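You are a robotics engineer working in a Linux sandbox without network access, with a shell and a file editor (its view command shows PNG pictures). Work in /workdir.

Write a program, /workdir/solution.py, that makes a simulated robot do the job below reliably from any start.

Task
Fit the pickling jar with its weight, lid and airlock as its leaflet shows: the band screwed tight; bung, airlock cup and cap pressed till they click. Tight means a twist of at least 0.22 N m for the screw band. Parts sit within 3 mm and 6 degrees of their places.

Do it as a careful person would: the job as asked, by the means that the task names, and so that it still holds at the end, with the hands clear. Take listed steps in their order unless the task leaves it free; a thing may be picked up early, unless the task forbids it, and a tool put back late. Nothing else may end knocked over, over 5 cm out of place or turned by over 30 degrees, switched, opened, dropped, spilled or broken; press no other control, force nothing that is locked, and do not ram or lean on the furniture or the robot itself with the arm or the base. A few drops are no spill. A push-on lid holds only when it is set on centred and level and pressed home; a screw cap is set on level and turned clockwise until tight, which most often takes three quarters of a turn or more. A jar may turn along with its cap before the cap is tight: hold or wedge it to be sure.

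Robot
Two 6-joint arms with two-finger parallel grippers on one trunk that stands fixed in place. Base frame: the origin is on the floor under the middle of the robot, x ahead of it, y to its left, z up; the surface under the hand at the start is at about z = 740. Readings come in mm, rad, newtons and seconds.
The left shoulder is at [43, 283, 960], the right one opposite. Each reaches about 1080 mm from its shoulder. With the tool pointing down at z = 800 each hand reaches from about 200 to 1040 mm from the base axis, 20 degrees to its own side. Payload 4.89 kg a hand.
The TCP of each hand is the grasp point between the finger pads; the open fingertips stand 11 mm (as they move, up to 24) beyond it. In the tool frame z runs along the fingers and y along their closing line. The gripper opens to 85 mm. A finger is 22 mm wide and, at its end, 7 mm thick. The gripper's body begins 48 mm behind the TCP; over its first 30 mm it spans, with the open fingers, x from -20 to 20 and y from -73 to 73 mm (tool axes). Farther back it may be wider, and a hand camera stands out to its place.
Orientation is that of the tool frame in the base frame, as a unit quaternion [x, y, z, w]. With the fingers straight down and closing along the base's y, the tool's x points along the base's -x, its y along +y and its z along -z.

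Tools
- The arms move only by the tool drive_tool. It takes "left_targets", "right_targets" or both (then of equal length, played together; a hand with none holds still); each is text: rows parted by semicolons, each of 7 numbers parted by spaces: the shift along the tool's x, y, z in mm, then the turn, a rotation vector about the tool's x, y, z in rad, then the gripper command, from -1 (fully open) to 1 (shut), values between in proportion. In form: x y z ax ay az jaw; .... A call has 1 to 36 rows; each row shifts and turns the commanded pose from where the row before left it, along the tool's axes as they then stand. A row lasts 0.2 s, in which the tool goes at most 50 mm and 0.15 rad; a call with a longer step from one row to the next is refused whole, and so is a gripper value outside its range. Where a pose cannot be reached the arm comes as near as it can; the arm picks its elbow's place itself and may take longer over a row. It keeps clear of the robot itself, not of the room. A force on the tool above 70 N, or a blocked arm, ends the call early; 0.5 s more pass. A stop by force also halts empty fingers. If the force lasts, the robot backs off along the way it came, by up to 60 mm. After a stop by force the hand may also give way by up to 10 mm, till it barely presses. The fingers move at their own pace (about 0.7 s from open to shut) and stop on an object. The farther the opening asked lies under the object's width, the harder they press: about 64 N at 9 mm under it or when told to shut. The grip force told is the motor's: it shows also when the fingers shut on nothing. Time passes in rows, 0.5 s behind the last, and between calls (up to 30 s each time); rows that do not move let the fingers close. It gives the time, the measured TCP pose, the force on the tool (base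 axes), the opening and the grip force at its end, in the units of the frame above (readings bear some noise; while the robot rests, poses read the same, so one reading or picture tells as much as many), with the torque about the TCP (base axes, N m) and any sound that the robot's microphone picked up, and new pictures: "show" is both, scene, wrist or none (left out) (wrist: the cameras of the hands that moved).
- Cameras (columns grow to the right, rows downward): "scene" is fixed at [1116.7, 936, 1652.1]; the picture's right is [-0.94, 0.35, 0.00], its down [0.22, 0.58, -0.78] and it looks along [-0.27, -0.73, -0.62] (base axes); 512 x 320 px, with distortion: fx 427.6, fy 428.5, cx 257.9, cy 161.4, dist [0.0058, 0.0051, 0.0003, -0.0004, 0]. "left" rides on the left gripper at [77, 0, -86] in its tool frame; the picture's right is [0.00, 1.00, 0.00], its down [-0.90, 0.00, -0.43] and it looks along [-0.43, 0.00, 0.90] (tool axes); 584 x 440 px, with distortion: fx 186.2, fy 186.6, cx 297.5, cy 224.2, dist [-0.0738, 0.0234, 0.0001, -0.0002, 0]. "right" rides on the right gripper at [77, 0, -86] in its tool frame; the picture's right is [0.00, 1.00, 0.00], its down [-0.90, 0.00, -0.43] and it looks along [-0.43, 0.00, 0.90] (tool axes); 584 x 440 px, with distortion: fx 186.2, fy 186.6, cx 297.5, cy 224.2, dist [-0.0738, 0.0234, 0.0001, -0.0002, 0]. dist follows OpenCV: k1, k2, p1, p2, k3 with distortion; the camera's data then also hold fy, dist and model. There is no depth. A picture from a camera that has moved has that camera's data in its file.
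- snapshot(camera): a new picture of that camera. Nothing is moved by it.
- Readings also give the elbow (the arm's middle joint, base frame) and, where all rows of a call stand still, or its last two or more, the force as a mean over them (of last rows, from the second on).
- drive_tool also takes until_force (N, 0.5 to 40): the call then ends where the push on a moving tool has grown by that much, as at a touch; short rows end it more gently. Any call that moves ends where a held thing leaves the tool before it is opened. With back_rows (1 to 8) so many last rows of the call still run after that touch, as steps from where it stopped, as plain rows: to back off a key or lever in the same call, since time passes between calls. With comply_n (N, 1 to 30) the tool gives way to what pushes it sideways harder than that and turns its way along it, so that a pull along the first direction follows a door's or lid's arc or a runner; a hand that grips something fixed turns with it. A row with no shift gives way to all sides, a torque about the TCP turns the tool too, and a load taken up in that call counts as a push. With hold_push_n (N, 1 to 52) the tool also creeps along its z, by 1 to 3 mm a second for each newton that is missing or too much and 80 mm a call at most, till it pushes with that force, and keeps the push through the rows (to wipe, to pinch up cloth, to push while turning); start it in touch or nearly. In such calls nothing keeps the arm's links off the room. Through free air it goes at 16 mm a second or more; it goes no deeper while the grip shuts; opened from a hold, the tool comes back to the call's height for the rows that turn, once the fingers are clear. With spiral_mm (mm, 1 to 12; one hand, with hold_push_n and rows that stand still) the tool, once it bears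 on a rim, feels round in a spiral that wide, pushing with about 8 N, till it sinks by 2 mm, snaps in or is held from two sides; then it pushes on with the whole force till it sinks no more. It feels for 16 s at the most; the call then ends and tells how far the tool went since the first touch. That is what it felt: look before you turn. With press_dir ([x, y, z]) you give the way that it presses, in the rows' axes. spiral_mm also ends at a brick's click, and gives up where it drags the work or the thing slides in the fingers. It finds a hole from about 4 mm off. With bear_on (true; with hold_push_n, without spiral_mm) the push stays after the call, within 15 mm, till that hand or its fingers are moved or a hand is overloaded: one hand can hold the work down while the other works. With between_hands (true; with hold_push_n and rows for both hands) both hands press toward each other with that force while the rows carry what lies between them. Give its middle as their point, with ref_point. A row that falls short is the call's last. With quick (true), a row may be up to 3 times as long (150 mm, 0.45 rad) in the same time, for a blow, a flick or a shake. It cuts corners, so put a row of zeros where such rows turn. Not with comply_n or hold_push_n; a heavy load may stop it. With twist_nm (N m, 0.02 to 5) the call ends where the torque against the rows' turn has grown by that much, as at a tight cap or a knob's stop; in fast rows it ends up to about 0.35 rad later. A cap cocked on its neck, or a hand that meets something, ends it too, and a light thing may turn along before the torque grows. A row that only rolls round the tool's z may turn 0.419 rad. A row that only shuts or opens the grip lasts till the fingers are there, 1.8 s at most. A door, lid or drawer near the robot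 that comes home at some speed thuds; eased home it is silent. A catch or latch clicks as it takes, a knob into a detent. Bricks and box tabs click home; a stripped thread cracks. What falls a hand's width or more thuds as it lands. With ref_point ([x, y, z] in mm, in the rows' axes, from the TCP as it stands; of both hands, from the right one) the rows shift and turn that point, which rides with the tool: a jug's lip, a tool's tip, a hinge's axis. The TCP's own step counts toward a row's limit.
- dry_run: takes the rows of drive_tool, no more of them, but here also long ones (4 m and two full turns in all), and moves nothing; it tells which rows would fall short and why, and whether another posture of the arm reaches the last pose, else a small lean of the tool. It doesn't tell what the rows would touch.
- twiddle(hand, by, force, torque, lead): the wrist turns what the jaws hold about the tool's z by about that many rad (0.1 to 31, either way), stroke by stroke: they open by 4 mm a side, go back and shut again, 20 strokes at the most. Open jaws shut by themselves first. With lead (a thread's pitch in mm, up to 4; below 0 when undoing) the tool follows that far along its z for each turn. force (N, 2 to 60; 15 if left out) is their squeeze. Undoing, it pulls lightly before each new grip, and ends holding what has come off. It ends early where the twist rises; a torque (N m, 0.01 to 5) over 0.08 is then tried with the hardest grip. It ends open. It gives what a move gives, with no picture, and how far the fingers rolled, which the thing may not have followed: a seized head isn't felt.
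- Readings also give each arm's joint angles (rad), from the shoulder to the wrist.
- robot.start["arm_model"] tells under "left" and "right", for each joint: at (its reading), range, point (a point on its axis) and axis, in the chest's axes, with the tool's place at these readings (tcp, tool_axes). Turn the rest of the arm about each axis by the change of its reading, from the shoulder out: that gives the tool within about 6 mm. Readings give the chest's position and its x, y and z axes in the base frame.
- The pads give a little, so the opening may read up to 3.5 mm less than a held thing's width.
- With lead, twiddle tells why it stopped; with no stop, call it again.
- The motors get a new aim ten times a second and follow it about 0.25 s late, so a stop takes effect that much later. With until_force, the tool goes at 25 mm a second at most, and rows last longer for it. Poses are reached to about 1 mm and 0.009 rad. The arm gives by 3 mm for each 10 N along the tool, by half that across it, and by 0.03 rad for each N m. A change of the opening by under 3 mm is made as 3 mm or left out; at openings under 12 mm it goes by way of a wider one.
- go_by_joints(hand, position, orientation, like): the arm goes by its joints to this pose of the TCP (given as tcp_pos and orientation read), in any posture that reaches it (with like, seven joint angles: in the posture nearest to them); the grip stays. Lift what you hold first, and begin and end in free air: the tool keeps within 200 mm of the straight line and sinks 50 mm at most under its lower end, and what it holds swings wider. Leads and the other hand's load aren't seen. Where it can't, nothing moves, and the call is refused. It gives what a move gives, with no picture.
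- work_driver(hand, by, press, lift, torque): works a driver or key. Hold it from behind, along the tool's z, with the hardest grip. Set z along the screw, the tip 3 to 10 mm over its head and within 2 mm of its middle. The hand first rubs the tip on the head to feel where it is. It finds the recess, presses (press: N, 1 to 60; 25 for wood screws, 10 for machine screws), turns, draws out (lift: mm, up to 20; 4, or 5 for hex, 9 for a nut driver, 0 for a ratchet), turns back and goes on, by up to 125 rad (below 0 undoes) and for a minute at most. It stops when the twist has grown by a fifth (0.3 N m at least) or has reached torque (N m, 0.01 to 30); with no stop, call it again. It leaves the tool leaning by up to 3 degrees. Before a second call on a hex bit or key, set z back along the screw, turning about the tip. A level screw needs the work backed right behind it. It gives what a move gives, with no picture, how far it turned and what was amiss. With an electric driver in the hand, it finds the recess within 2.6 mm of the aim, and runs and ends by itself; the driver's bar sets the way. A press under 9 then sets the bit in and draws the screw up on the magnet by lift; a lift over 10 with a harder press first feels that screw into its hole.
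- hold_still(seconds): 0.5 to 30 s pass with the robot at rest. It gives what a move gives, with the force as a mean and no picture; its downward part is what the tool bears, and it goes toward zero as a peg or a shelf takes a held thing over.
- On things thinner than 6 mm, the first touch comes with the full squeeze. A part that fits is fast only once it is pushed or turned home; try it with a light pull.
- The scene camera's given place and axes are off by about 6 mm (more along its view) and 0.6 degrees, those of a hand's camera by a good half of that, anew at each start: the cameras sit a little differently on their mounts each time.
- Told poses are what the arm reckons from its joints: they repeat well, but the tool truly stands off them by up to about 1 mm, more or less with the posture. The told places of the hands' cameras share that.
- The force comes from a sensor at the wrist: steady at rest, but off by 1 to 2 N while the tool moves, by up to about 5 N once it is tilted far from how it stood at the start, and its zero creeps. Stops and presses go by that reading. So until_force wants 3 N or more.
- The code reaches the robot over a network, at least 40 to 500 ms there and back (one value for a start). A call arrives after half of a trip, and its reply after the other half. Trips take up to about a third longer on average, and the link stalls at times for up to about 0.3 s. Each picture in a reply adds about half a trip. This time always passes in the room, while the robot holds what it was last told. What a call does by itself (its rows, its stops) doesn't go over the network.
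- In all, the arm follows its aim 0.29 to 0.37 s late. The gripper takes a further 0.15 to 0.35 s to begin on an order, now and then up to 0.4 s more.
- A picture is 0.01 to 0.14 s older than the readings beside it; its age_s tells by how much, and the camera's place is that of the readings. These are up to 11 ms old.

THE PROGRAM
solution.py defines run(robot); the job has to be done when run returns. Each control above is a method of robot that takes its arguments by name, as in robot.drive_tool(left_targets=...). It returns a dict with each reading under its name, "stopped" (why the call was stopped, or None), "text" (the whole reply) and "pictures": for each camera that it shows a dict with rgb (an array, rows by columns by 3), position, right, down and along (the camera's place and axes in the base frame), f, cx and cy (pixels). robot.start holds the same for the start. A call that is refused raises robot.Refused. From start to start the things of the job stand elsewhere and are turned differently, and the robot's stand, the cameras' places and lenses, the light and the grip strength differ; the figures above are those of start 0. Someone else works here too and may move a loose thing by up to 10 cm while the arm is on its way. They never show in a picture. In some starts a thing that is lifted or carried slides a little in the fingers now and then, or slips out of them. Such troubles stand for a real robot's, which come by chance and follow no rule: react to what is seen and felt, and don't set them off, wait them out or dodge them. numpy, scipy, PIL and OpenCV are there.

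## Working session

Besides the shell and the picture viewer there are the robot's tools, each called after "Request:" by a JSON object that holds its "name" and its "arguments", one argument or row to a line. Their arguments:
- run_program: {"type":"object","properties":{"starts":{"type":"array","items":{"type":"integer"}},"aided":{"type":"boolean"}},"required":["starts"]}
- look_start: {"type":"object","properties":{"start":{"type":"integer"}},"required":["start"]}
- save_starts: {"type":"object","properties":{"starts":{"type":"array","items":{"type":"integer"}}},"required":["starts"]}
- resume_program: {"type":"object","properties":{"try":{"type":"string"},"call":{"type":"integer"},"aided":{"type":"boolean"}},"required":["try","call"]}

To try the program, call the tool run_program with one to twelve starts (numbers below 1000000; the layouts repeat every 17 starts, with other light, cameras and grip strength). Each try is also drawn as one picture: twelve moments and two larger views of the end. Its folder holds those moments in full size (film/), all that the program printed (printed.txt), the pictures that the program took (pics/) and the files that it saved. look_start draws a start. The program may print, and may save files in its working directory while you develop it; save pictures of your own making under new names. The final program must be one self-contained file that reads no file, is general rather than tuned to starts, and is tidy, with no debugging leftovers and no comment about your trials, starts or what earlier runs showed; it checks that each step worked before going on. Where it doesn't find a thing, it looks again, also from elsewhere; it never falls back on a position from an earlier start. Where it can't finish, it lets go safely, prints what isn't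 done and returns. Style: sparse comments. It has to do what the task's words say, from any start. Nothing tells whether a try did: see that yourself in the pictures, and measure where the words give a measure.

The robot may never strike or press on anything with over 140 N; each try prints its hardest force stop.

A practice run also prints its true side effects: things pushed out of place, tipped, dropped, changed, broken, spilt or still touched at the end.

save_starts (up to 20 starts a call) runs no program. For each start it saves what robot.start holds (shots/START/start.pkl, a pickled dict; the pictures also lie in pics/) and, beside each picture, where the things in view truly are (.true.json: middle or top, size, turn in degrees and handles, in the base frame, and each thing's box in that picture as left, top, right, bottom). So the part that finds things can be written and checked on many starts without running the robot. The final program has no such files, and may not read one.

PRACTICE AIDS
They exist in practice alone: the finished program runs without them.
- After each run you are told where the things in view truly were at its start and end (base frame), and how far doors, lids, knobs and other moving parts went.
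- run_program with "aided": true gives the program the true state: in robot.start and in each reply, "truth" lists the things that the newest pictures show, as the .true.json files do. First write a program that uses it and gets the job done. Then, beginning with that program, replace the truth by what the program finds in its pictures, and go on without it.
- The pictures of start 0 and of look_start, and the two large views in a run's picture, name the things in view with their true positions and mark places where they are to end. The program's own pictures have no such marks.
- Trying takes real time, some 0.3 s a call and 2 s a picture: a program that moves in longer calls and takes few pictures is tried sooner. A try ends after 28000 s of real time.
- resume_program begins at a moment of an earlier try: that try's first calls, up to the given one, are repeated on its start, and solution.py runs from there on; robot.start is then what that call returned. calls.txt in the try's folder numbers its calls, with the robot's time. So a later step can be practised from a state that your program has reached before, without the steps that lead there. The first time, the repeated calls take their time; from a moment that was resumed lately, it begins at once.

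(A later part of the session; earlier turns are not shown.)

```bash
cd /workdir; ls; ls src dev runs; wc -l src/*.py; cat dev/build.sh; cat dev/aid2.py
```

```text
dev
pics
runs
shots
solution.py
src
start0
v
dev:
aid1.py
aid2.py
base0.py
build.sh
cam.py
dv.py
fake.py
lay.py
logs.py
mc.py
mess.py
mont.py
pl.py
show.sh
t_again.py
t_flip.py
t_held.py
t_kin.py
t_mount.py
t_slides.py
t_stock.py
t_tray.py
x_bung.py

runs:
002_start5
003_start0
004_start0
005_start6
006_start6
007_start6
008_start6
009_start6
010_start6
011_start2
013_start102
013_start103
013_start111
014_start204
014_start205
014_start206
014_start207
014_start208
014_start209
014_start210
014_start211
014_start212
014_start213
014_start216
014_start218
015_start307
016_start306
016_start308
016_start312
016_start313
016_start315
016_start316
016_start317
016_start318
016_start319
016_start320
016_start321
016_start322
017_start306
017_start316
018_start312
018_start316

src:
a_geom.py
b_parts.py
c_kin.py
d_view.py
e_fit.py
e_table.py
f_hand.py
g_job.py
   91 src/a_geom.py
  124 src/b_parts.py
   85 src/c_kin.py
  137 src/d_view.py
  135 src/e_fit.py
  234 src/e_table.py
  173 src/f_hand.py
  451 src/g_job.py
 1430 total
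#!/bin/bash
# usage: build.sh [extra dev files]
cd /workdir; python3 - "$@" <<'P'
import glob,sys
open('solution.py','w').write('\n\n\n'.join(open(f).read().strip('\n') for f in sorted(glob.glob('src/*.py'))+sys.argv[1:])+'\n')
P
python3 -c "import ast;ast.parse(open('solution.py').read())"
import pickle,sys,contextlib,time
NAMES={'jar':'pickling jar','follower':'pickle follower','weight':'stone weight','lid':'pickling lid','band':'screw band','bung':'rubber bung','cup':'airlock cup','bell':'airlock bell','cap':'airlock cap'}
class Capped(BaseException): pass
class Spy:
    CALLS,SECS=1500,2800
    def __init__(s,robot):
        s.r=robot; s.start=robot.start; s.Refused=robot.Refused; s.n=0; s.truth={}; s.log=[]; s.job=None; s.t=0; s.up(robot.start)
        s.keep(robot.start['pictures']['scene'],None,'scene',robot.start)
    def up(s,r):
        for t in r.get('truth') or []: s.truth[t['name']]=t
    def chain(s):
        f=sys._getframe(2); c=[]; part=None
        while f and f.f_code.co_name not in('run','real_run'):
            n=f.f_code.co_name
            if n not in('send','follow','attempt','fit','look','w'): c.append(n)
            if part is None and hasattr(f.f_locals.get('part'),'name') and n!='send': part=f.f_locals['part'].name
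            f=f.f_back
        return c,part
    def count(s):
        s.n+=1
        if s.n>s.CALLS or s.t>s.SECS: raise Capped()
    def drive_tool(s,**k):
        s.count(); r=s.r.drive_tool(**k); s.t=r['time_s']; side='left' if 'left_targets' in k else 'right'; c,p=s.chain(); A=np.array
        print('  c%d %.1f %s %s'%(s.n,s.t,side[0],'<'.join(c[:3])),A(r[side+'_tcp_pos']),'F',A(r[side+'_wrist_force']),'T%.2f'%r[side+'_torque'][2],'w%.1f/%.0f'%(r[side+'_grip_width'],r[side+'_grip_force']),'q%.2f'%r[side+'_joint angles'][6],(r['stopped'] or '')[:40],r.get('heard') or '')
        return r
    def keep(s,p,side,tag,r):
        e=dict(tag=tag,side=side,pic={k:v for k,v in p.items() if k!='rgb'},png=cv2.imencode('.png',p['rgb'])[1],truth=r.get('truth'),all=dict(s.truth),t=s.t,call=s.n)
        if side:
            h=s.job.hands[side=='right']; e.update(pose=h.pose,width=float(h.read('grip_width')),load=h.load and h.load.name,hold=None if h.hold is None else h.hold.copy(),mount=h.mount,poses={q.name:q.pose for q in s.job.table.parts+s.job.table.sockets})
        s.log.append(e)
    def snapshot(s,camera):
        s.count(); r=s.r.snapshot(camera=camera); s.up(r); c,p=s.chain()
        tag={'locate_leaflet':'high','grasp':'approach','pick':'held','check_hold':'over'}.get(c[0],c[0])+(' '+p if p and c[0]!='survey' else '')
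        s.keep(r['pictures'][camera],camera,tag,r); t=s.truth.get(NAMES.get(p))
        print('P%d c%d %.1f %s %s'%(len(s.log)-1,s.n,s.t,camera[0],tag),(t['centre'],t['tilt'],t['foot_top_z']) if t and c[0]!='survey' else '',r.get('heard') or '')
        return r
def err(spy,part,pose):
    t=spy.truth.get(NAMES.get(part.name)); m=carry(pose,UP*part.height/2); tilt=np.degrees(angle_between(pose[:3,2],UP))
    return '%s tilt %.0f'%(m.round(1),tilt)+(' ERR %s %.0f'%((m-t['centre']).round(1),tilt-t['tilt']) if t else '')
real_run=run
def run(robot):
    np.set_printoptions(suppress=True,precision=1,linewidth=200)
    spy=Spy(robot); G=globals(); keep={}
    def wrap(o,n,after):
        f=keep[o if o is not G else None,n]=G[n] if o is G else getattr(o,n)
        def w(*a,**k):
            r=f(*a,**k); after(r,*a); return r
        G.__setitem__(n,w) if o is G else setattr(o,n,w)
    caller=lambda: sys._getframe(3).f_code.co_name
    wrap(Job,'__init__',lambda r,job,_: setattr(spy,'job',job))
    for n in('match_level','match_resting'): wrap(G,n,lambda r,part,*a: caller()!='find' and print('   M',caller(),part.name,'%.2f'%r[0],err(spy,part,r[1])))
    wrap(G,'match_held',lambda r,part,hold,a,v: print('   held %.2f %.2f'%r,err(spy,part,v.tool@shifted(hold,r[0]*UP))))
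    wrap(Job,'inspect',lambda r,job,hand,part,axes: print('   insp',len(r),part.name,err(spy,part,part.pose),'mz %.1f'%(CAMERA[2,:3]@hand.mount[:3,3])))
    wrap(G,'find_mount',lambda r,v: print('   mount',r[:3,3],rotation_vector(r[:3,:3])*1000))
    wrap(Table,'take_stock',lambda r,t,v: [print('   stock',p.name,None if p.pose is None else err(spy,p,p.pose)) for p in t.parts])
    wrap(Job,'fit',lambda r,job,part: print('FITTED',part.name,spy.t))
    end='END'
    with open('log.txt','w') as f, contextlib.redirect_stdout(f):
        try: real_run(spy)
        except Capped: end='CAPPED'
        except Exception:
            import traceback; end=traceback.format_exc()
        print(end)
    for (o,n),f in keep.items(): G.__setitem__(n,f) if o is None else setattr(o,n,f)
    pickle.dump(spy.log,open('log.pkl','wb'))
    print(' | '.join(l.strip()[14:] if l.startswith('Try') else l.strip() for l in open('log.txt') if l.startswith(('Trying','Stopped','The jar')))[:500],end[-300:],spy.n)
```

```bash
cd /workdir; cat src/a_geom.py src/b_parts.py src/c_kin.py
```

```text
"""Fits the pickling jar: follower, weight, lid, band, bung, airlock cup, bell and cap.

Lengths are in mm and angles in rad; places are in the base frame unless a name says otherwise.
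"""
from contextlib import suppress
from dataclasses import dataclass
from functools import cache, cached_property
from itertools import combinations, pairwise

import cv2
import numpy as np
from scipy import ndimage, optimize
from scipy.spatial import ConvexHull, cKDTree
from scipy.spatial.distance import cdist
from scipy.spatial.transform import Rotation

TABLE = 740.0
TRAY_FLOOR, TRAY_RIM = TABLE + 6, TABLE + 12
UP = np.array([0.0, 0.0, 1.0])
DOWN = np.diag([-1.0, 1.0, -1.0])
FULL_OPENING = 85.2
CAMERA = np.array([[0, -0.903, -0.43, 77], [1, 0, 0, 0], [0, -0.43, 0.903, -86], [0, 0, 0, 1]])


class Trouble(Exception):
    """A step did not work."""


class Lost(Trouble):
    """A part is not where it was thought to be."""


class Cramped(Trouble):
    """No hand can get at a part."""


def unit(v):
    v = np.asarray(v, float)
    return v / np.maximum(np.linalg.norm(v, axis=-1, keepdims=True), 1e-9)


def rotation(vector):
    return Rotation.from_rotvec(vector).as_matrix()


def rotation_vector(matrix):
    return Rotation.from_matrix(matrix).as_rotvec()


def angle_between(a, b):
    return float(np.arccos(np.clip(unit(a) @ unit(b), -1, 1)))


def frame(place=(0, 0, 0), axes=np.eye(3)):
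    pose = np.eye(4)
    pose[:3, :3], pose[:3, 3] = axes, place
    return pose


def shifted(pose, by):
    pose = np.array(pose, float)
    pose[..., :3, 3] += by
    return pose


def carry(pose, points):
    return np.asarray(points, float) @ pose[:3, :3].T + pose[:3, 3]


def lattice(counts, steps):
    """Points at these steps round the origin, so many to each side."""
    return np.mgrid[tuple(slice(-n, n + 1) for n in counts)].reshape(len(counts), -1).T * steps


def axis_frame(foot, axis):
    """A frame at foot whose z is axis."""
    axis = unit(axis)
    x = unit(np.cross([0, 1, 0] if abs(axis[1]) < 0.9 else [1, 0, 0], axis))
    return frame(foot, np.column_stack([x, np.cross(axis, x), axis]))


def tool_axes(yaw, lean=0.0):
    """Fingers down; a positive lean lowers the camera's side."""
    return rotation([0, 0, yaw]) @ rotation([0, -lean, 0]) @ DOWN


def fingertip(opening):
    """How far the fingertips stand beyond the TCP."""
    return np.sqrt(57.3 ** 2 - (36.8 - (FULL_OPENING - opening) / 2) ** 2) - 32.9


@dataclass
class Grip:
    """Fingers this far apart, whose tips reach inset past the point of a part's axis at height."""

    width: float
    height: float
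    inset: float
    slack: float = 11  # how much wider they open

    def hold(self, degrees):
        """The part's pose in the tool frame when the fingers lean so far from its axis."""
        lean = np.radians(degrees)
        pad = [np.clip(9 * np.sin(lean), -6, 6) * (abs(degrees) < 50), 0, fingertip(self.width) - self.inset]
        axes = tool_axes(0, lean)
        return np.linalg.inv(frame(UP * self.height - axes @ pad, axes))


@dataclass(eq=False)
class Part:
    """A round thing, whose pose has its origin at the foot and its z along the axis."""

    name: str
    colour: tuple  # as in View.colours, the brightness relative to the wood's
    outline: list  # half a section, anticlockwise, as (radius, height)
    seat: float = TABLE  # height of the foot when fitted
    entry: float = TABLE  # height of the foot where it first meets the part below
    entered: float = TABLE  # a foot lower than this has found its way in
    grip: Grip = None
    foot_grip: Grip = None  # for turning it over
    clear: bool = False
    least: float = 0.42  # the agreement with close views at which it counts as seen
    pose: np.ndarray = None
    lifted: bool = False  # it may since have fallen, any way up

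    BORDER = 30

    def __post_init__(self):
        self.outline = np.array(self.outline, float)
        self.radius, self.height = self.outline.max(0)
        self.rims = [(r, z) for r, z in self.outline if r > 0]
        self.flanks = [(a, b) for a, b in pairwise(self.outline) if b[1] > a[1]]
        solid = np.zeros((int(4 * (self.height + 2 * self.BORDER)) + 1, int(4 * (self.radius + self.BORDER)) + 1), np.uint8)
        cv2.fillPoly(solid, [np.round(4 * (self.outline + [0, self.BORDER])).astype(np.int32)], 1)
        self.field = (ndimage.distance_transform_edt(1 - solid) - ndimage.distance_transform_edt(solid)) / 4

    @cached_property
    def centre(self):
        """The height of the centre of mass."""
        heights, radii = np.nonzero(self.field < 0)
        return np.average(heights, weights=radii) / 4 - self.BORDER

    @cached_property
    def rests(self):
        """Poses in which it can rest with its centre over the origin; upright comes first."""
        corners = np.vstack([self.outline, self.outline * [-1, 1]]) - [0, self.centre]
        poses = [frame()]
        for (a, b), (out, up, depth) in zip(corners[(hull := ConvexHull(corners)).simplices], hull.equations):
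            alike = up < -0.99 or (up > 0.99 and abs(self.centre - self.height / 2) < 0.5)
            if self.grip and out > -0.01 and not alike and a @ (b - a) < 0 < b @ (b - a):
                lying = frame(-depth * UP, rotation([0, np.arctan2(out, -up), 0])) @ frame(-self.centre * UP)
                poses += [frame(axes=rotation(turn * UP)) @ lying for turn in np.arange(24 if out > 0.01 else 1) * np.pi / 12]
        return poses

    def poses_at(self, spot):
        """Poses in which it may be found at a spot; after a fall it may also lean on something."""
        turns = [rotation(k * np.pi / 4 * UP) @ rotation([0, tilt, 0]) for tilt in (0.3, 0.6, 2.55, 2.85) for k in range(8)]
        leaning = [frame(-turn[:, 2] * [1, 1, 0] * self.centre - UP * (self.skin() @ turn[2]).min(), turn) for turn in turns]
        return list(shifted(self.rests + leaning * self.lifted, spot))

    @property
    def top(self):
        return carry(self.pose, [0, 0, self.height])

    @property
    def middle(self):
        return carry(self.pose, [0, 0, self.height / 2])

    @property
    def tilt(self):
        return angle_between(self.pose[:3, 2], UP)

    def distance(self, points):
        """Signed distance to the surface from points in the part's own frame."""
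        r, z = np.hypot(points[..., 0], points[..., 1]), points[..., 2]
        near_r, near_z = np.minimum(r, self.radius + self.BORDER), np.clip(z, -self.BORDER, self.height + self.BORDER)
        near = self.field[(4 * (near_z + self.BORDER)).astype(int), (4 * near_r).astype(int)]
        return near + np.hypot(r - near_r, z - near_z)

    def skin(self, count=12):
        """Points on the rims of the outline, in the part's own frame."""
        turn = np.linspace(0, 2 * np.pi, count, endpoint=False)
        r, z = self.outline[:, :1], self.outline[:, 1:]
        return np.stack([r * np.cos(turn), r * np.sin(turn), z + 0 * turn], -1).reshape(-1, 3)


def make_sockets():
    """The rings on the airlock's tray."""
    return [Part("wide socket", None, [(7.7, 0), (12.3, 0), (12.3, 11), (7.7, 11)]),
            Part("tall socket", None, [(4.3, 0), (9.3, 0), (9.3, 17), (4.3, 17)])]


def make_parts():
    """The jar, then its parts in the leaflet's order."""
    return [
        Part("jar", (0.01, -0.45, 0.06),
             [(0, 0), (45, 0), (45, 88), (26.5, 112), (26.5, 135), (23.5, 135), (23.5, 112), (42, 88), (0, 88)], clear=True),
        Part("follower", (-0.42, -0.65, -0.1), [(0, 0), (22, 0), (22, 3), (5, 3), (5, 40.5), (0, 40.5)],
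             832, 875, 837, Grip(10, 35.5, 5.5, 6), Grip(44, 1.5, 7)),
        Part("weight", (0.05, -0.02, -0.25), [(7.3, 0), (21, 0), (21, 26), (7.3, 26)],
             836, 875, 866, Grip(42, 21.5, 4.5), Grip(42, 2, 7)),
        Part("lid", (0.02, -0.03, 0.2),
             [(7.8, 6), (18.3, 6), (18.3, 0), (22, 0), (22, 6), (26.5, 6), (26.5, 8.3), (13.3, 8.3), (13.3, 21), (7.8, 21)],
             869, 875, 872, Grip(26.6, 16.5, 4.5), Grip(53, 7, 5), least=0.57),
        Part("band", (0.17, -0.45, -0.45), [(27, 0), (29.2, 0), (29.2, 16), (19.8, 16), (19.8, 14), (27, 14)],
             864, 878, 872, Grip(58.5, 10.5, 5.5), Grip(58.5, 5.5, 5.5)),
        Part("bung", (0.72, -0.32, -0.7), [(4.2, 0), (7.5, 0), (8.5, 11), (12.3, 11), (12.2, 20.7), (4.2, 20.7)],
             880, 890, 889, Grip(24.6, 16.5, 4.5), Grip(16.5, -1, 7)),
        Part("cup", (0.04, -0.05, 0.14), [(0, 0), (3.7, 0), (3.7, 18.3), (17, 18.3), (17, 66.4), (15.5, 66.4), (15.5, 20), (0, 20)],
             883, 901, 893, Grip(34, 48, 8), Grip(7.4, 4, 5), clear=True),
        Part("bell", (-0.48, 0.38, -0.3), [(10.5, 0), (12, 0), (12, 40.4), (0, 40.4), (0, 39), (10.5, 39)],
             904, 949, 925, Grip(24, 36.5, 4.5), Grip(24, 6, 6)),
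        Part("cap", (0.17, -1.1, 0.1), [(17.5, 0), (20, 0), (20, 12.8), (0, 12.8), (0, 11), (17.5, 11)],
             941, 949, 945, Grip(40, 8.5, 4.5), Grip(40, 4, 4.5)),
    ]
class Arm:
    """Kinematics of one arm with its elbow up, for arrays of poses or joints."""

    def __init__(self, side, model, chest):
        at, axis = np.array(model["point"]), np.array(model["axis"])
        self.inward = 1 if side == "right" else -1
        self.base = np.asarray(chest) + at[0]
        across = axis[1]

        def length(a, b):
            return np.linalg.norm(np.cross(b - a, across))

        self.upper, self.fore, self.wrist = length(at[1], at[3]), length(at[3], at[4]), length(at[5], at[6]) / 2 ** 0.5
        self.offset = (at[5] - at[0]) @ across
        self.hand = (np.array(model["tcp"]) - at[5]) @ np.array(model["tool_axes"])[2]
        limits = np.delete(np.array(model["range"]), 2, axis=0)
        self.low = np.maximum(limits[:, 0] + 0.12, [-9, -9, 0.22, -9, 0.3, -9])
        self.high = np.minimum(limits[:, 1] - 0.12, [9, 9, 9, 9, np.pi - 0.3, 9])

    def plane(self, first_joint):
        heading = self.inward * first_joint
        c, s, zero = np.cos(heading), np.sin(heading), np.zeros_like(heading)
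        return np.stack([c, s, zero], -1), np.stack([-s, c, zero], -1)

    def joints(self, poses):
        """Joint angles for the poses, and whether each is within reach."""
        x, z = poses[..., :3, 0], poses[..., :3, 2]
        centre = poses[..., :3, 3] - self.hand * z - self.base
        radius = np.maximum(np.hypot(centre[..., 0], centre[..., 1]), 150)
        q1 = self.inward * (np.arctan2(centre[..., 1], centre[..., 0]) - np.arcsin(self.offset / radius))
        out, across = self.plane(q1)
        link = unit(np.cross(z, across))
        wrist = centre - self.wrist * link
        r, h = (wrist * out).sum(-1), wrist[..., 2]
        bend = (r * r + h * h - self.upper ** 2 - self.fore ** 2) / (2 * self.upper * self.fore)
        q3 = np.arccos(np.clip(bend, -1, 1))
        q2 = np.arctan2(r, h) - np.arctan2(self.fore * np.sin(q3), self.upper + self.fore * np.cos(q3))
        q4 = q2 + q3 + np.arctan2(link[..., 2], (link * out).sum(-1))
        q5 = np.pi / 2 - self.inward * np.arcsin(np.clip((z * across).sum(-1), -1, 1))
        q6 = self.inward * np.arctan2((np.cross(link, -x) * z).sum(-1), (link * -x).sum(-1))
        q = np.stack([q1, q2, q3, q4, q5, q6], -1)
        return q, ((q > self.low) & (q < self.high)).all(-1)

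    def chain(self, q):
        out, across = self.plane(q[..., 0])
        a, b = q[..., 1, None], q[..., 1, None] + q[..., 2, None]
        pitch, swing, roll = q[..., 3, None] - b, q[..., 4, None], self.inward * q[..., 5, None]
        elbow = self.base + self.upper * (np.sin(a) * out + np.cos(a) * UP)
        wrist = elbow + self.fore * (np.sin(b) * out + np.cos(b) * UP)
        link = np.cos(pitch) * out + np.sin(pitch) * UP
        z = np.sin(swing) * np.cross(across, link) + self.inward * np.cos(swing) * across
        x = -np.cos(roll) * link - np.sin(roll) * np.cross(z, link)
        poses = np.zeros(q.shape[:-1] + (4, 4))
        place = wrist + self.offset * across + self.wrist * link + self.hand * z
        poses[..., :3, :] = np.stack([x, np.cross(z, x), z, place], -1)
        poses[..., 3, 3] = 1
        return poses, elbow, wrist, link, self.inward * across

    def poses(self, q):
        return self.chain(q)[0]

    def link_balls(self, q):
        """Centres and radii of balls that cover the arm up to the wrist."""
        _, elbow, wrist, link, inward = self.chain(q)
        balls = [(self.base + t * (elbow - self.base) + 138 * inward, 56) for t in np.arange(0.4, 1, 0.12)]
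        balls += [(elbow + d * inward, 62) for d in (150, 95, 40, -10)]
        balls += [(elbow + t * (wrist - elbow) + 7 * inward, 54 - 12 * t) for t in np.arange(0.12, 1, 0.1)]
        balls += [(wrist + d * inward, 43) for d in (-20, 20, 60, 100)]
        balls += [(wrist + abs(self.offset) * inward + d * link, 43) for d in (-25, 15, 55)]
        return np.stack([c for c, _ in balls], -2), np.array([r for _, r in balls], float)


def gripper_balls(opening):
    """Balls (x, y, z, radius) in the tool frame that cover the gripper and its camera."""
    tip, half = fingertip(opening), opening / 2
    balls = [(0, 0, z, 41) for z in (-270, -235, -200, -165, -130)]
    balls += [(83, 0, -98, 21), (55, 0, -116, 14), (-42, 0, -90, 17), (-42, 0, -110, 17), (0, 0, -70, 24)]
    for s in (-1, 1):
        balls += [(x, s * (half + 3.5), tip - 4, 4) for x in (-7.5, 0, 7.5)]
        balls += [(x, s * (half + 6), tip - z, 6.5) for x in (-5, 5) for z in (12, 23, 34)]
        balls += [(0, s * (half + 14), tip - 48, 16), (0, s * (half / 2 + 33), tip - 66, 20),
                  (0, s * (half / 5 + 46), tip - 90, 21), (0, s * 25, -82, 24)]
    return np.array(balls, float)
```

```bash
cd /workdir; cat src/d_view.py src/e_fit.py
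```

```text
class View:
    """One picture with its camera; for a hand's camera also the tool's pose and the convex bodies that it carries."""

    def __init__(self, picture, mount=np.eye(4), tool=None, bodies=()):
        self.picture, self.rgb = picture, picture["rgb"].astype(np.float32)
        self.told = frame(picture["position"], np.column_stack([picture[k] for k in ("right", "down", "along")]))
        self.pose, self.tool, self.bodies = self.told @ mount, tool, bodies
        self.focal = np.array([picture["f"], picture.get("fy", picture["f"])])
        self.centre = np.array([picture["cx"], picture["cy"]])
        self.dist = np.array(picture.get("dist", np.zeros(5)), float)

    def project(self, points, pose=None):
        pose = self.pose if pose is None else pose
        local = (points - pose[:3, 3]) @ pose[:3, :3]
        x, y = np.moveaxis(np.clip(local[..., :2] / np.maximum(local[..., 2:], 1e-3), -2.2, 2.2), -1, 0)
        (k1, k2, p1, p2, k3), r = self.dist, x * x + y * y
        gain = 1 + r * (k1 + r * (k2 + r * k3))
        bent = [x * gain + 2 * p1 * x * y + p2 * (r + 2 * x * x), y * gain + p1 * (r + 2 * y * y) + 2 * p2 * x * y]
        return np.stack(bent, -1) * self.focal + self.centre

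    def rays(self, pixels):
        """Directions through the pixels, in the camera's frame."""
        flat = ((np.asarray(pixels, float) - self.centre) / self.focal).reshape(-1, 1, 2)
        flat = cv2.undistortPointsIter(flat, np.eye(3), self.dist, None, None, (cv2.TERM_CRITERIA_COUNT, 20, 0))[:, 0]
        return unit(np.column_stack([flat, np.ones(len(flat))]))

    def ground(self, pixels, height):
        """Where the rays through the pixels reach that height."""
        rays = self.rays(pixels) @ self.pose[:3, :3].T
        return self.pose[:3, 3] + rays * ((height - self.pose[2, 3]) / np.minimum(rays[:, 2], -1e-3))[:, None]

    @staticmethod
    def sample(image, pixels):
        flat = np.asarray(pixels, np.float32).reshape(-1, 2)
        padded = np.pad(flat, ((0, -len(flat) % 256), (0, 0))).reshape(-1, 256, 2)
        values = cv2.remap(image, padded, None, cv2.INTER_LINEAR)
        return values.reshape(-1, *image.shape[2:])[:len(flat)].reshape(pixels.shape[:-1] + image.shape[2:])

    def cover(self, *bodies):
        """A mask of what convex bodies, given by their corners, cover."""
        mask = np.zeros(self.rgb.shape[:2], np.uint8)
        for corners in bodies:
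            lines = np.linspace(corners[:, None], corners[None], 4).reshape(-1, 3)
            lines = lines[(lines - self.pose[:3, 3]) @ self.pose[:3, 2] > 5]
            if len(lines):
                cv2.fillConvexPoly(mask, cv2.convexHull(np.round(self.project(lines)).astype(np.int32)), 1)
        return mask

    @cached_property
    def open(self):
        """1 where the gripper does not hide the scene."""
        mask = self.cover(*[carry(self.tool, corners) for corners in self.bodies])
        mask[[0, -1]] = mask[:, [0, -1]] = 1
        return (1 - cv2.dilate(mask, np.ones((5, 5), np.uint8))).astype(np.float32)

    def shows(self, points):
        return self.sample(self.open, self.project(points)) > 0.9

    @cached_property
    def colours(self):
        """Logarithms of red over green, blue over green, and green."""
        return np.log(cv2.GaussianBlur(self.rgb, (0, 0), 0.8) + 8) @ np.array([[1, 0, 0], [-1, -1, 1], [0, 1, 0]], np.float32)

    @cached_property
    def tones(self):
        """Brightness and two colour differences, in which edges are looked for."""
        mix = np.array([[0.33, 0.34, 0.33], [0.9, -0.9, 0], [0.35, 0.35, -0.7]], np.float32)
        return cv2.GaussianBlur(self.rgb @ mix.T, (0, 0), 0.7)

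    def grain_of(self, tones):
        """The doubled direction across the edge at each pixel, of length near 1 where it is distinct."""
        gx, gy = (cv2.Sobel(tones, -1, *order, scale=1 / 8) for order in ((1, 0), (0, 1)))
        tensor = np.stack([(gx * gx - gy * gy).sum(-1), 2 * (gx * gy).sum(-1), (gx * gx + gy * gy).sum(-1)], -1)
        tensor = cv2.GaussianBlur(tensor, (0, 0), 0.6)
        return tensor[..., :2] / (tensor[..., 2:] + self.faint ** 2)

    @cached_property
    def grain(self):
        return self.grain_of(self.tones) * self.open[..., None]

    @cached_property
    def faint(self):
        """The slope of an edge that only just stands out of the noise."""
        slopes = np.linalg.norm(self.tones[:, 2:] - self.tones[:, :-2], axis=-1) / 2
        return max(2.5 * np.percentile(slopes[self.open[:, 1:-1] > 0], 40), 3.0)

    def nearest_edges(self, pixels, normals, reach):
        """How far along each normal the likeliest edge lies, and how distinct it is."""
        steps = np.arange(-2 * reach - 1.5, 2 * reach + 1.6, 0.5)
        along = np.arange(-1, 2)[:, None, None, None] * normals[:, None, ::-1] * [1, -1]
        lines = self.sample(self.tones, pixels[:, None] + steps[:, None] * normals[:, None] + along).mean(0)
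        slope = np.linalg.norm(lines[:, 2:] - lines[:, :-2], axis=-1)
        before, peak, after = slope[:, :-2], slope[:, 1:-1], slope[:, 2:]
        places = steps[2:-2] + 0.25 * (before - after) / np.minimum(before - 2 * peak + after, -1e-6)
        merit = ((peak > before) & (peak >= after)) * np.sqrt(peak) * np.exp(-0.5 * (steps[2:-2] / reach) ** 2)
        best = np.arange(len(pixels)), merit.argmax(1)
        found = merit[best] > 0
        return places[best] * found, found * peak[best] ** 2 / (peak[best] ** 2 + 2 * self.faint ** 2)


def gripper_hulls(opening):
    """Convex pieces of the gripper, as corners in the tool frame."""
    tip, half = fingertip(opening), opening / 2
    sections = [(11, [(half, tip), (half + 7, tip), (half + 12.5, tip - 8), (half + 14, tip - 38), (half, tip - 38)]),
                (19, [(half + 1, tip - 37), (half + 16, tip - 35), (24, -62), (4, -62)]),
                (14, [(half + 6, tip - 40), (half + 20, tip - 33), (half / 2 + 54, tip - 72), (62, -90), (20, -70)]),
                (37, [(0, -68), (42, -68), (42, -100), (0, -100)]), (19, [(0, -48), (26, -48), (26, -70), (0, -70)])]
    return [np.array([(x, s * y, z) for x in (-depth, depth) for y, z in outline]) for s in (-1, 1) for depth, outline in sections]


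def find_mount(views):
    """How a hand's camera truly sits, relative to its told place, from features that several views share."""
    sift, spots = cv2.SIFT_create(900, contrastThreshold=0.015), []
    for view in views:
        mask = cv2.erode(view.open.astype(np.uint8), np.ones((13, 13), np.uint8))
        points, marks = sift.detectAndCompute(view.rgb.mean(-1).astype(np.uint8), mask)
        spots.append((view.rays([np.array(p.pt) - 0.25 for p in points]), marks))
    pairs = []
    for (a, (rays_a, marks_a)), (b, (rays_b, marks_b)) in combinations(zip(views, spots), 2):
        near = [(m.queryIdx, m.trainIdx) for m, n in cv2.BFMatcher().knnMatch(marks_a, marks_b, k=2) if m.distance < 0.7 * n.distance]
        if len(near) > 10:
            i, j = np.array(near).T
            pairs.append((a.told, b.told, rays_a[i], rays_b[j]))

    def misses(change):
        mount, errors = frame(change[:3], rotation(change[3:] / 500)), []
        for a, b, rays_a, rays_b in pairs:
            a, b = a @ mount, b @ mount
            rays_a, rays_b, base = rays_a @ a[:3, :3].T, rays_b @ b[:3, :3].T, unit(b[:3, 3] - a[:3, 3])
            across_a, across_b = np.cross(rays_a, base), np.cross(rays_b, base)
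            errors.append((across_a * rays_b).sum(1) / np.sqrt((across_a ** 2 + across_b ** 2).sum(1) + 1e-3))
        return np.concatenate(errors + [change / 2000]) * views[0].focal[0]

    change = np.zeros(6)
    for scale in (2, 0.6, 0.25):
        change = optimize.least_squares(misses, change, loss="cauchy", f_scale=scale).x
    return frame(change[:3], rotation(change[3:] / 500))
def visible_edges(part, pose, view, others=(), spacing=2.5):
    """Points on the edges of a part that a view shows, in the part's frame, with their pixels and normals."""
    eye = carry(np.linalg.inv(pose), view.pose[:3, 3])
    step = spacing * np.linalg.norm(eye) / view.focal[0]
    heading, lines = np.arctan2(eye[1], eye[0]), []
    for r, z in part.rims:
        count = max(int(2 * np.pi * r / step), 6)
        turn = heading + np.arange(count) * 2 * np.pi / count
        lines.append([(r + 0 * turn, turn + ahead, z + 0 * turn) for ahead in (0, 0.02)])
    for (r0, z0), (r1, z1) in part.flanks:
        grazing = (r0 + (r1 - r0) * (eye[2] - z0) / (z1 - z0)) / max(np.hypot(*eye[:2]), 1e-3)
        count = int((z1 - z0) * np.hypot(*unit(eye)[:2]) / step)
        if abs(grazing) < 1 and count:
            share = np.tile((np.arange(count) + 0.5) / count, 2)
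            turn = heading + np.repeat([-1, 1], count) * np.arccos(grazing)
            lines.append([(r0 + (r1 - r0) * s, turn, z0 + (z1 - z0) * s) for s in (share, share + 0.02)])
    r, turn, z = np.moveaxis(np.concatenate(lines, -1), 1, 0)
    points, ahead = np.stack([r * np.cos(turn), r * np.sin(turn), z], -1)
    pixels = view.project(carry(pose, points))
    normals = unit(view.project(carry(pose, ahead)) - pixels)[:, ::-1] * [1, -1]
    sight = points[:, None] + unit(eye - points)[:, None] * np.arange(1, 75, 1.5)[:, None]
    seen = (view.sample(view.open, pixels) > 0.9) & (part.distance(sight).min(1) > -0.45)
    for other in others:
        if not other.clear:
            seen &= other.distance(carry(np.linalg.inv(other.pose) @ pose, 2 * sight - points[:, None] - 0.5)).min(1) > -0.3
    return points[seen], pixels[seen], normals[seen]


def freedom(shift, turn=(0, 0, 0), axes=np.eye(3)):
    """How far a part may be from its supposed pose: along and about the axes."""
    return np.kron(np.eye(2), axes) * np.concatenate([shift, turn])


def match_edges(part, pose, view, others, reach):
    """A function of the poses of part and camera that tells by how many pixels the part's edges miss those in the view."""
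    points, pixels, normals = visible_edges(part, pose, view, others)
    if not len(points):
        return lambda pose, camera=None: np.zeros(0)
    offsets, weights = view.nearest_edges(pixels, normals, reach)

    def misses(pose, camera=None):
        error = ((view.project(carry(pose, points), camera) - pixels) * normals).sum(1) - offsets
        return np.sign(error) * np.sqrt(weights * np.log1p((error / (0.45 * reach)) ** 2))

    return misses


def fit_edges(part, pose, views, slack, others=(), reaches=(2.5, 1.6, 1.1, 0.9)):
    """The pose near the given one at which the part's edges lie best on those in the views."""
    pivot = carry(pose, UP * part.height / 2)

    def moved(change):
        shift, turn = np.split(slack @ change, 2)
        return frame(pivot + shift, rotation(turn)) @ shifted(pose, -pivot)

    change = np.zeros(6)
    for reach in reaches:
        matches = [match_edges(part, moved(change), view, others, reach) for view in views]
        change = optimize.least_squares(lambda c: np.concatenate([c] + [m(moved(c)) for m in matches]), change, max_nfev=8, x_scale="jac").x
    return moved(change)


def doubled(normals):
    """The directions with their angles doubled, so that opposite ones are alike."""
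    x, y = np.moveaxis(normals, -1, 0)
    return np.stack([x * x - y * y, 2 * x * y], -1)


def edge_scores(part, pose, views, shifts, others=()):
    """For each shift of the part, how well its edges agree with the views, from about 0 to 1."""
    total, count = np.zeros(len(shifts)), 0
    for view in views:
        points, _, normals = visible_edges(part, pose, view, others)
        if len(points):
            total += (view.sample(view.grain, view.project(carry(pose, points) + shifts[:, None])) * doubled(normals)).sum((1, 2))
            count += len(points)
    return total / max(count, 20)


def agreement(part, pose, views, others=()):
    """How well a part at that pose explains the views, by its edges and its colour."""
    score = edge_scores(part, pose, views, np.zeros((1, 3)), others)[0]
    pixels = np.vstack([view.colours[view.cover(carry(pose, part.skin())) * view.open > 0] for view in views])
    if part.colour and len(pixels):
        mismatch = np.percentile(np.linalg.norm((pixels - part.colour) * [1.5, 1, 0], axis=1), 25)
        score -= max(mismatch - (0.4 if part.clear else 0.17), 0)
    return score


def match_resting(part, poses, views, shifts, others):
    """Tries each pose at all shifts and fits the likeliest; returns the best score and pose.

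    Upside down, a hollow part shows all the edges that it shows upright, and more; so a near tie tells that it is.
    """
    scores = np.array([edge_scores(part, pose, views, shifts, others) for pose in poses])
    favour, fits = -0.035 if part.lifted else 0.03, []
    scores += favour * np.array(poses)[:, 2:3, 2]
    for i in np.argsort(-scores.max(1))[:4]:
        if scores[i].max() > 0.7 * scores.max() or not fits:
            pose = shifted(poses[i], shifts[scores[i].argmax()])
            pose = fit_edges(part, pose, views, freedom((2, 2, 1), (0.03, 0.03, 0.1)), others)
            if angle_between(pose[:3, 2], UP) < 0.09:
                pose = frame(carry(pose, UP * part.centre) - UP * part.centre)
                pose = fit_edges(part, pose, views, freedom((1, 1, 0.5)), others, (1.1, 0.9))
            fits.append((agreement(part, pose, views, others), pose))
    return max(fits, key=lambda fit: fit[0] + favour * fit[1][2, 2])


def match_level(part, pose, views, others, reach):
    """The best score and pose of a part that may have moved sideways."""
    shifts = lattice((int(reach / 1.5),) * 2 + (0,), 1.5)
    pose = shifted(pose, shifts[edge_scores(part, pose, views, shifts, others).argmax()])
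    pose = fit_edges(part, pose, views, freedom((1, 1, 0)), others, (1.6, 1.1, 0.9))
    return agreement(part, pose, views, others), pose


def match_held(part, hold, before, after):
    """How far a held part has slid along the fingers between two views, and how alike its edges then look."""
    points, _, normals = visible_edges(part, before.tool @ hold, before, spacing=1.5)
    slides = np.arange(-48, 49) / 4
    pixels = before.project(carry(before.tool, carry(hold, points) + slides[:, None, None] * UP))
    offsets, weights = before.nearest_edges(pixels[48], normals, 1.2)
    pixels += offsets[:, None] * normals

    def features(view, pixels):
        across = view.sample(view.tones, pixels[..., None, :] + np.linspace(-3.2, 3.2, 9)[:, None] * normals[:, None])
        slopes = np.linalg.norm(np.diff(across, axis=-2), axis=-1)
        strength = (view.sample(view.grain, pixels) * doubled(normals)).sum(-1) * slopes[..., 3:5].mean(-1) ** 0.3
        slopes -= slopes.mean(-1, keepdims=True)
        return strength @ weights ** 2, slopes / np.sqrt((slopes ** 2).sum(-1, keepdims=True) + view.faint ** 2)

    (strength, profiles), (strengths, tried) = features(before, pixels[48]), features(after, pixels)
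    scores = 0.6 * strengths / (strength + 1) + 0.4 * (tried * profiles).sum((1, 2)) / ((profiles ** 2).sum() + 1)
    best = (scores - 0.004 * abs(slides) - 0.03 * (slides != 0)).argmax()
    return slides[best], scores[best]
```

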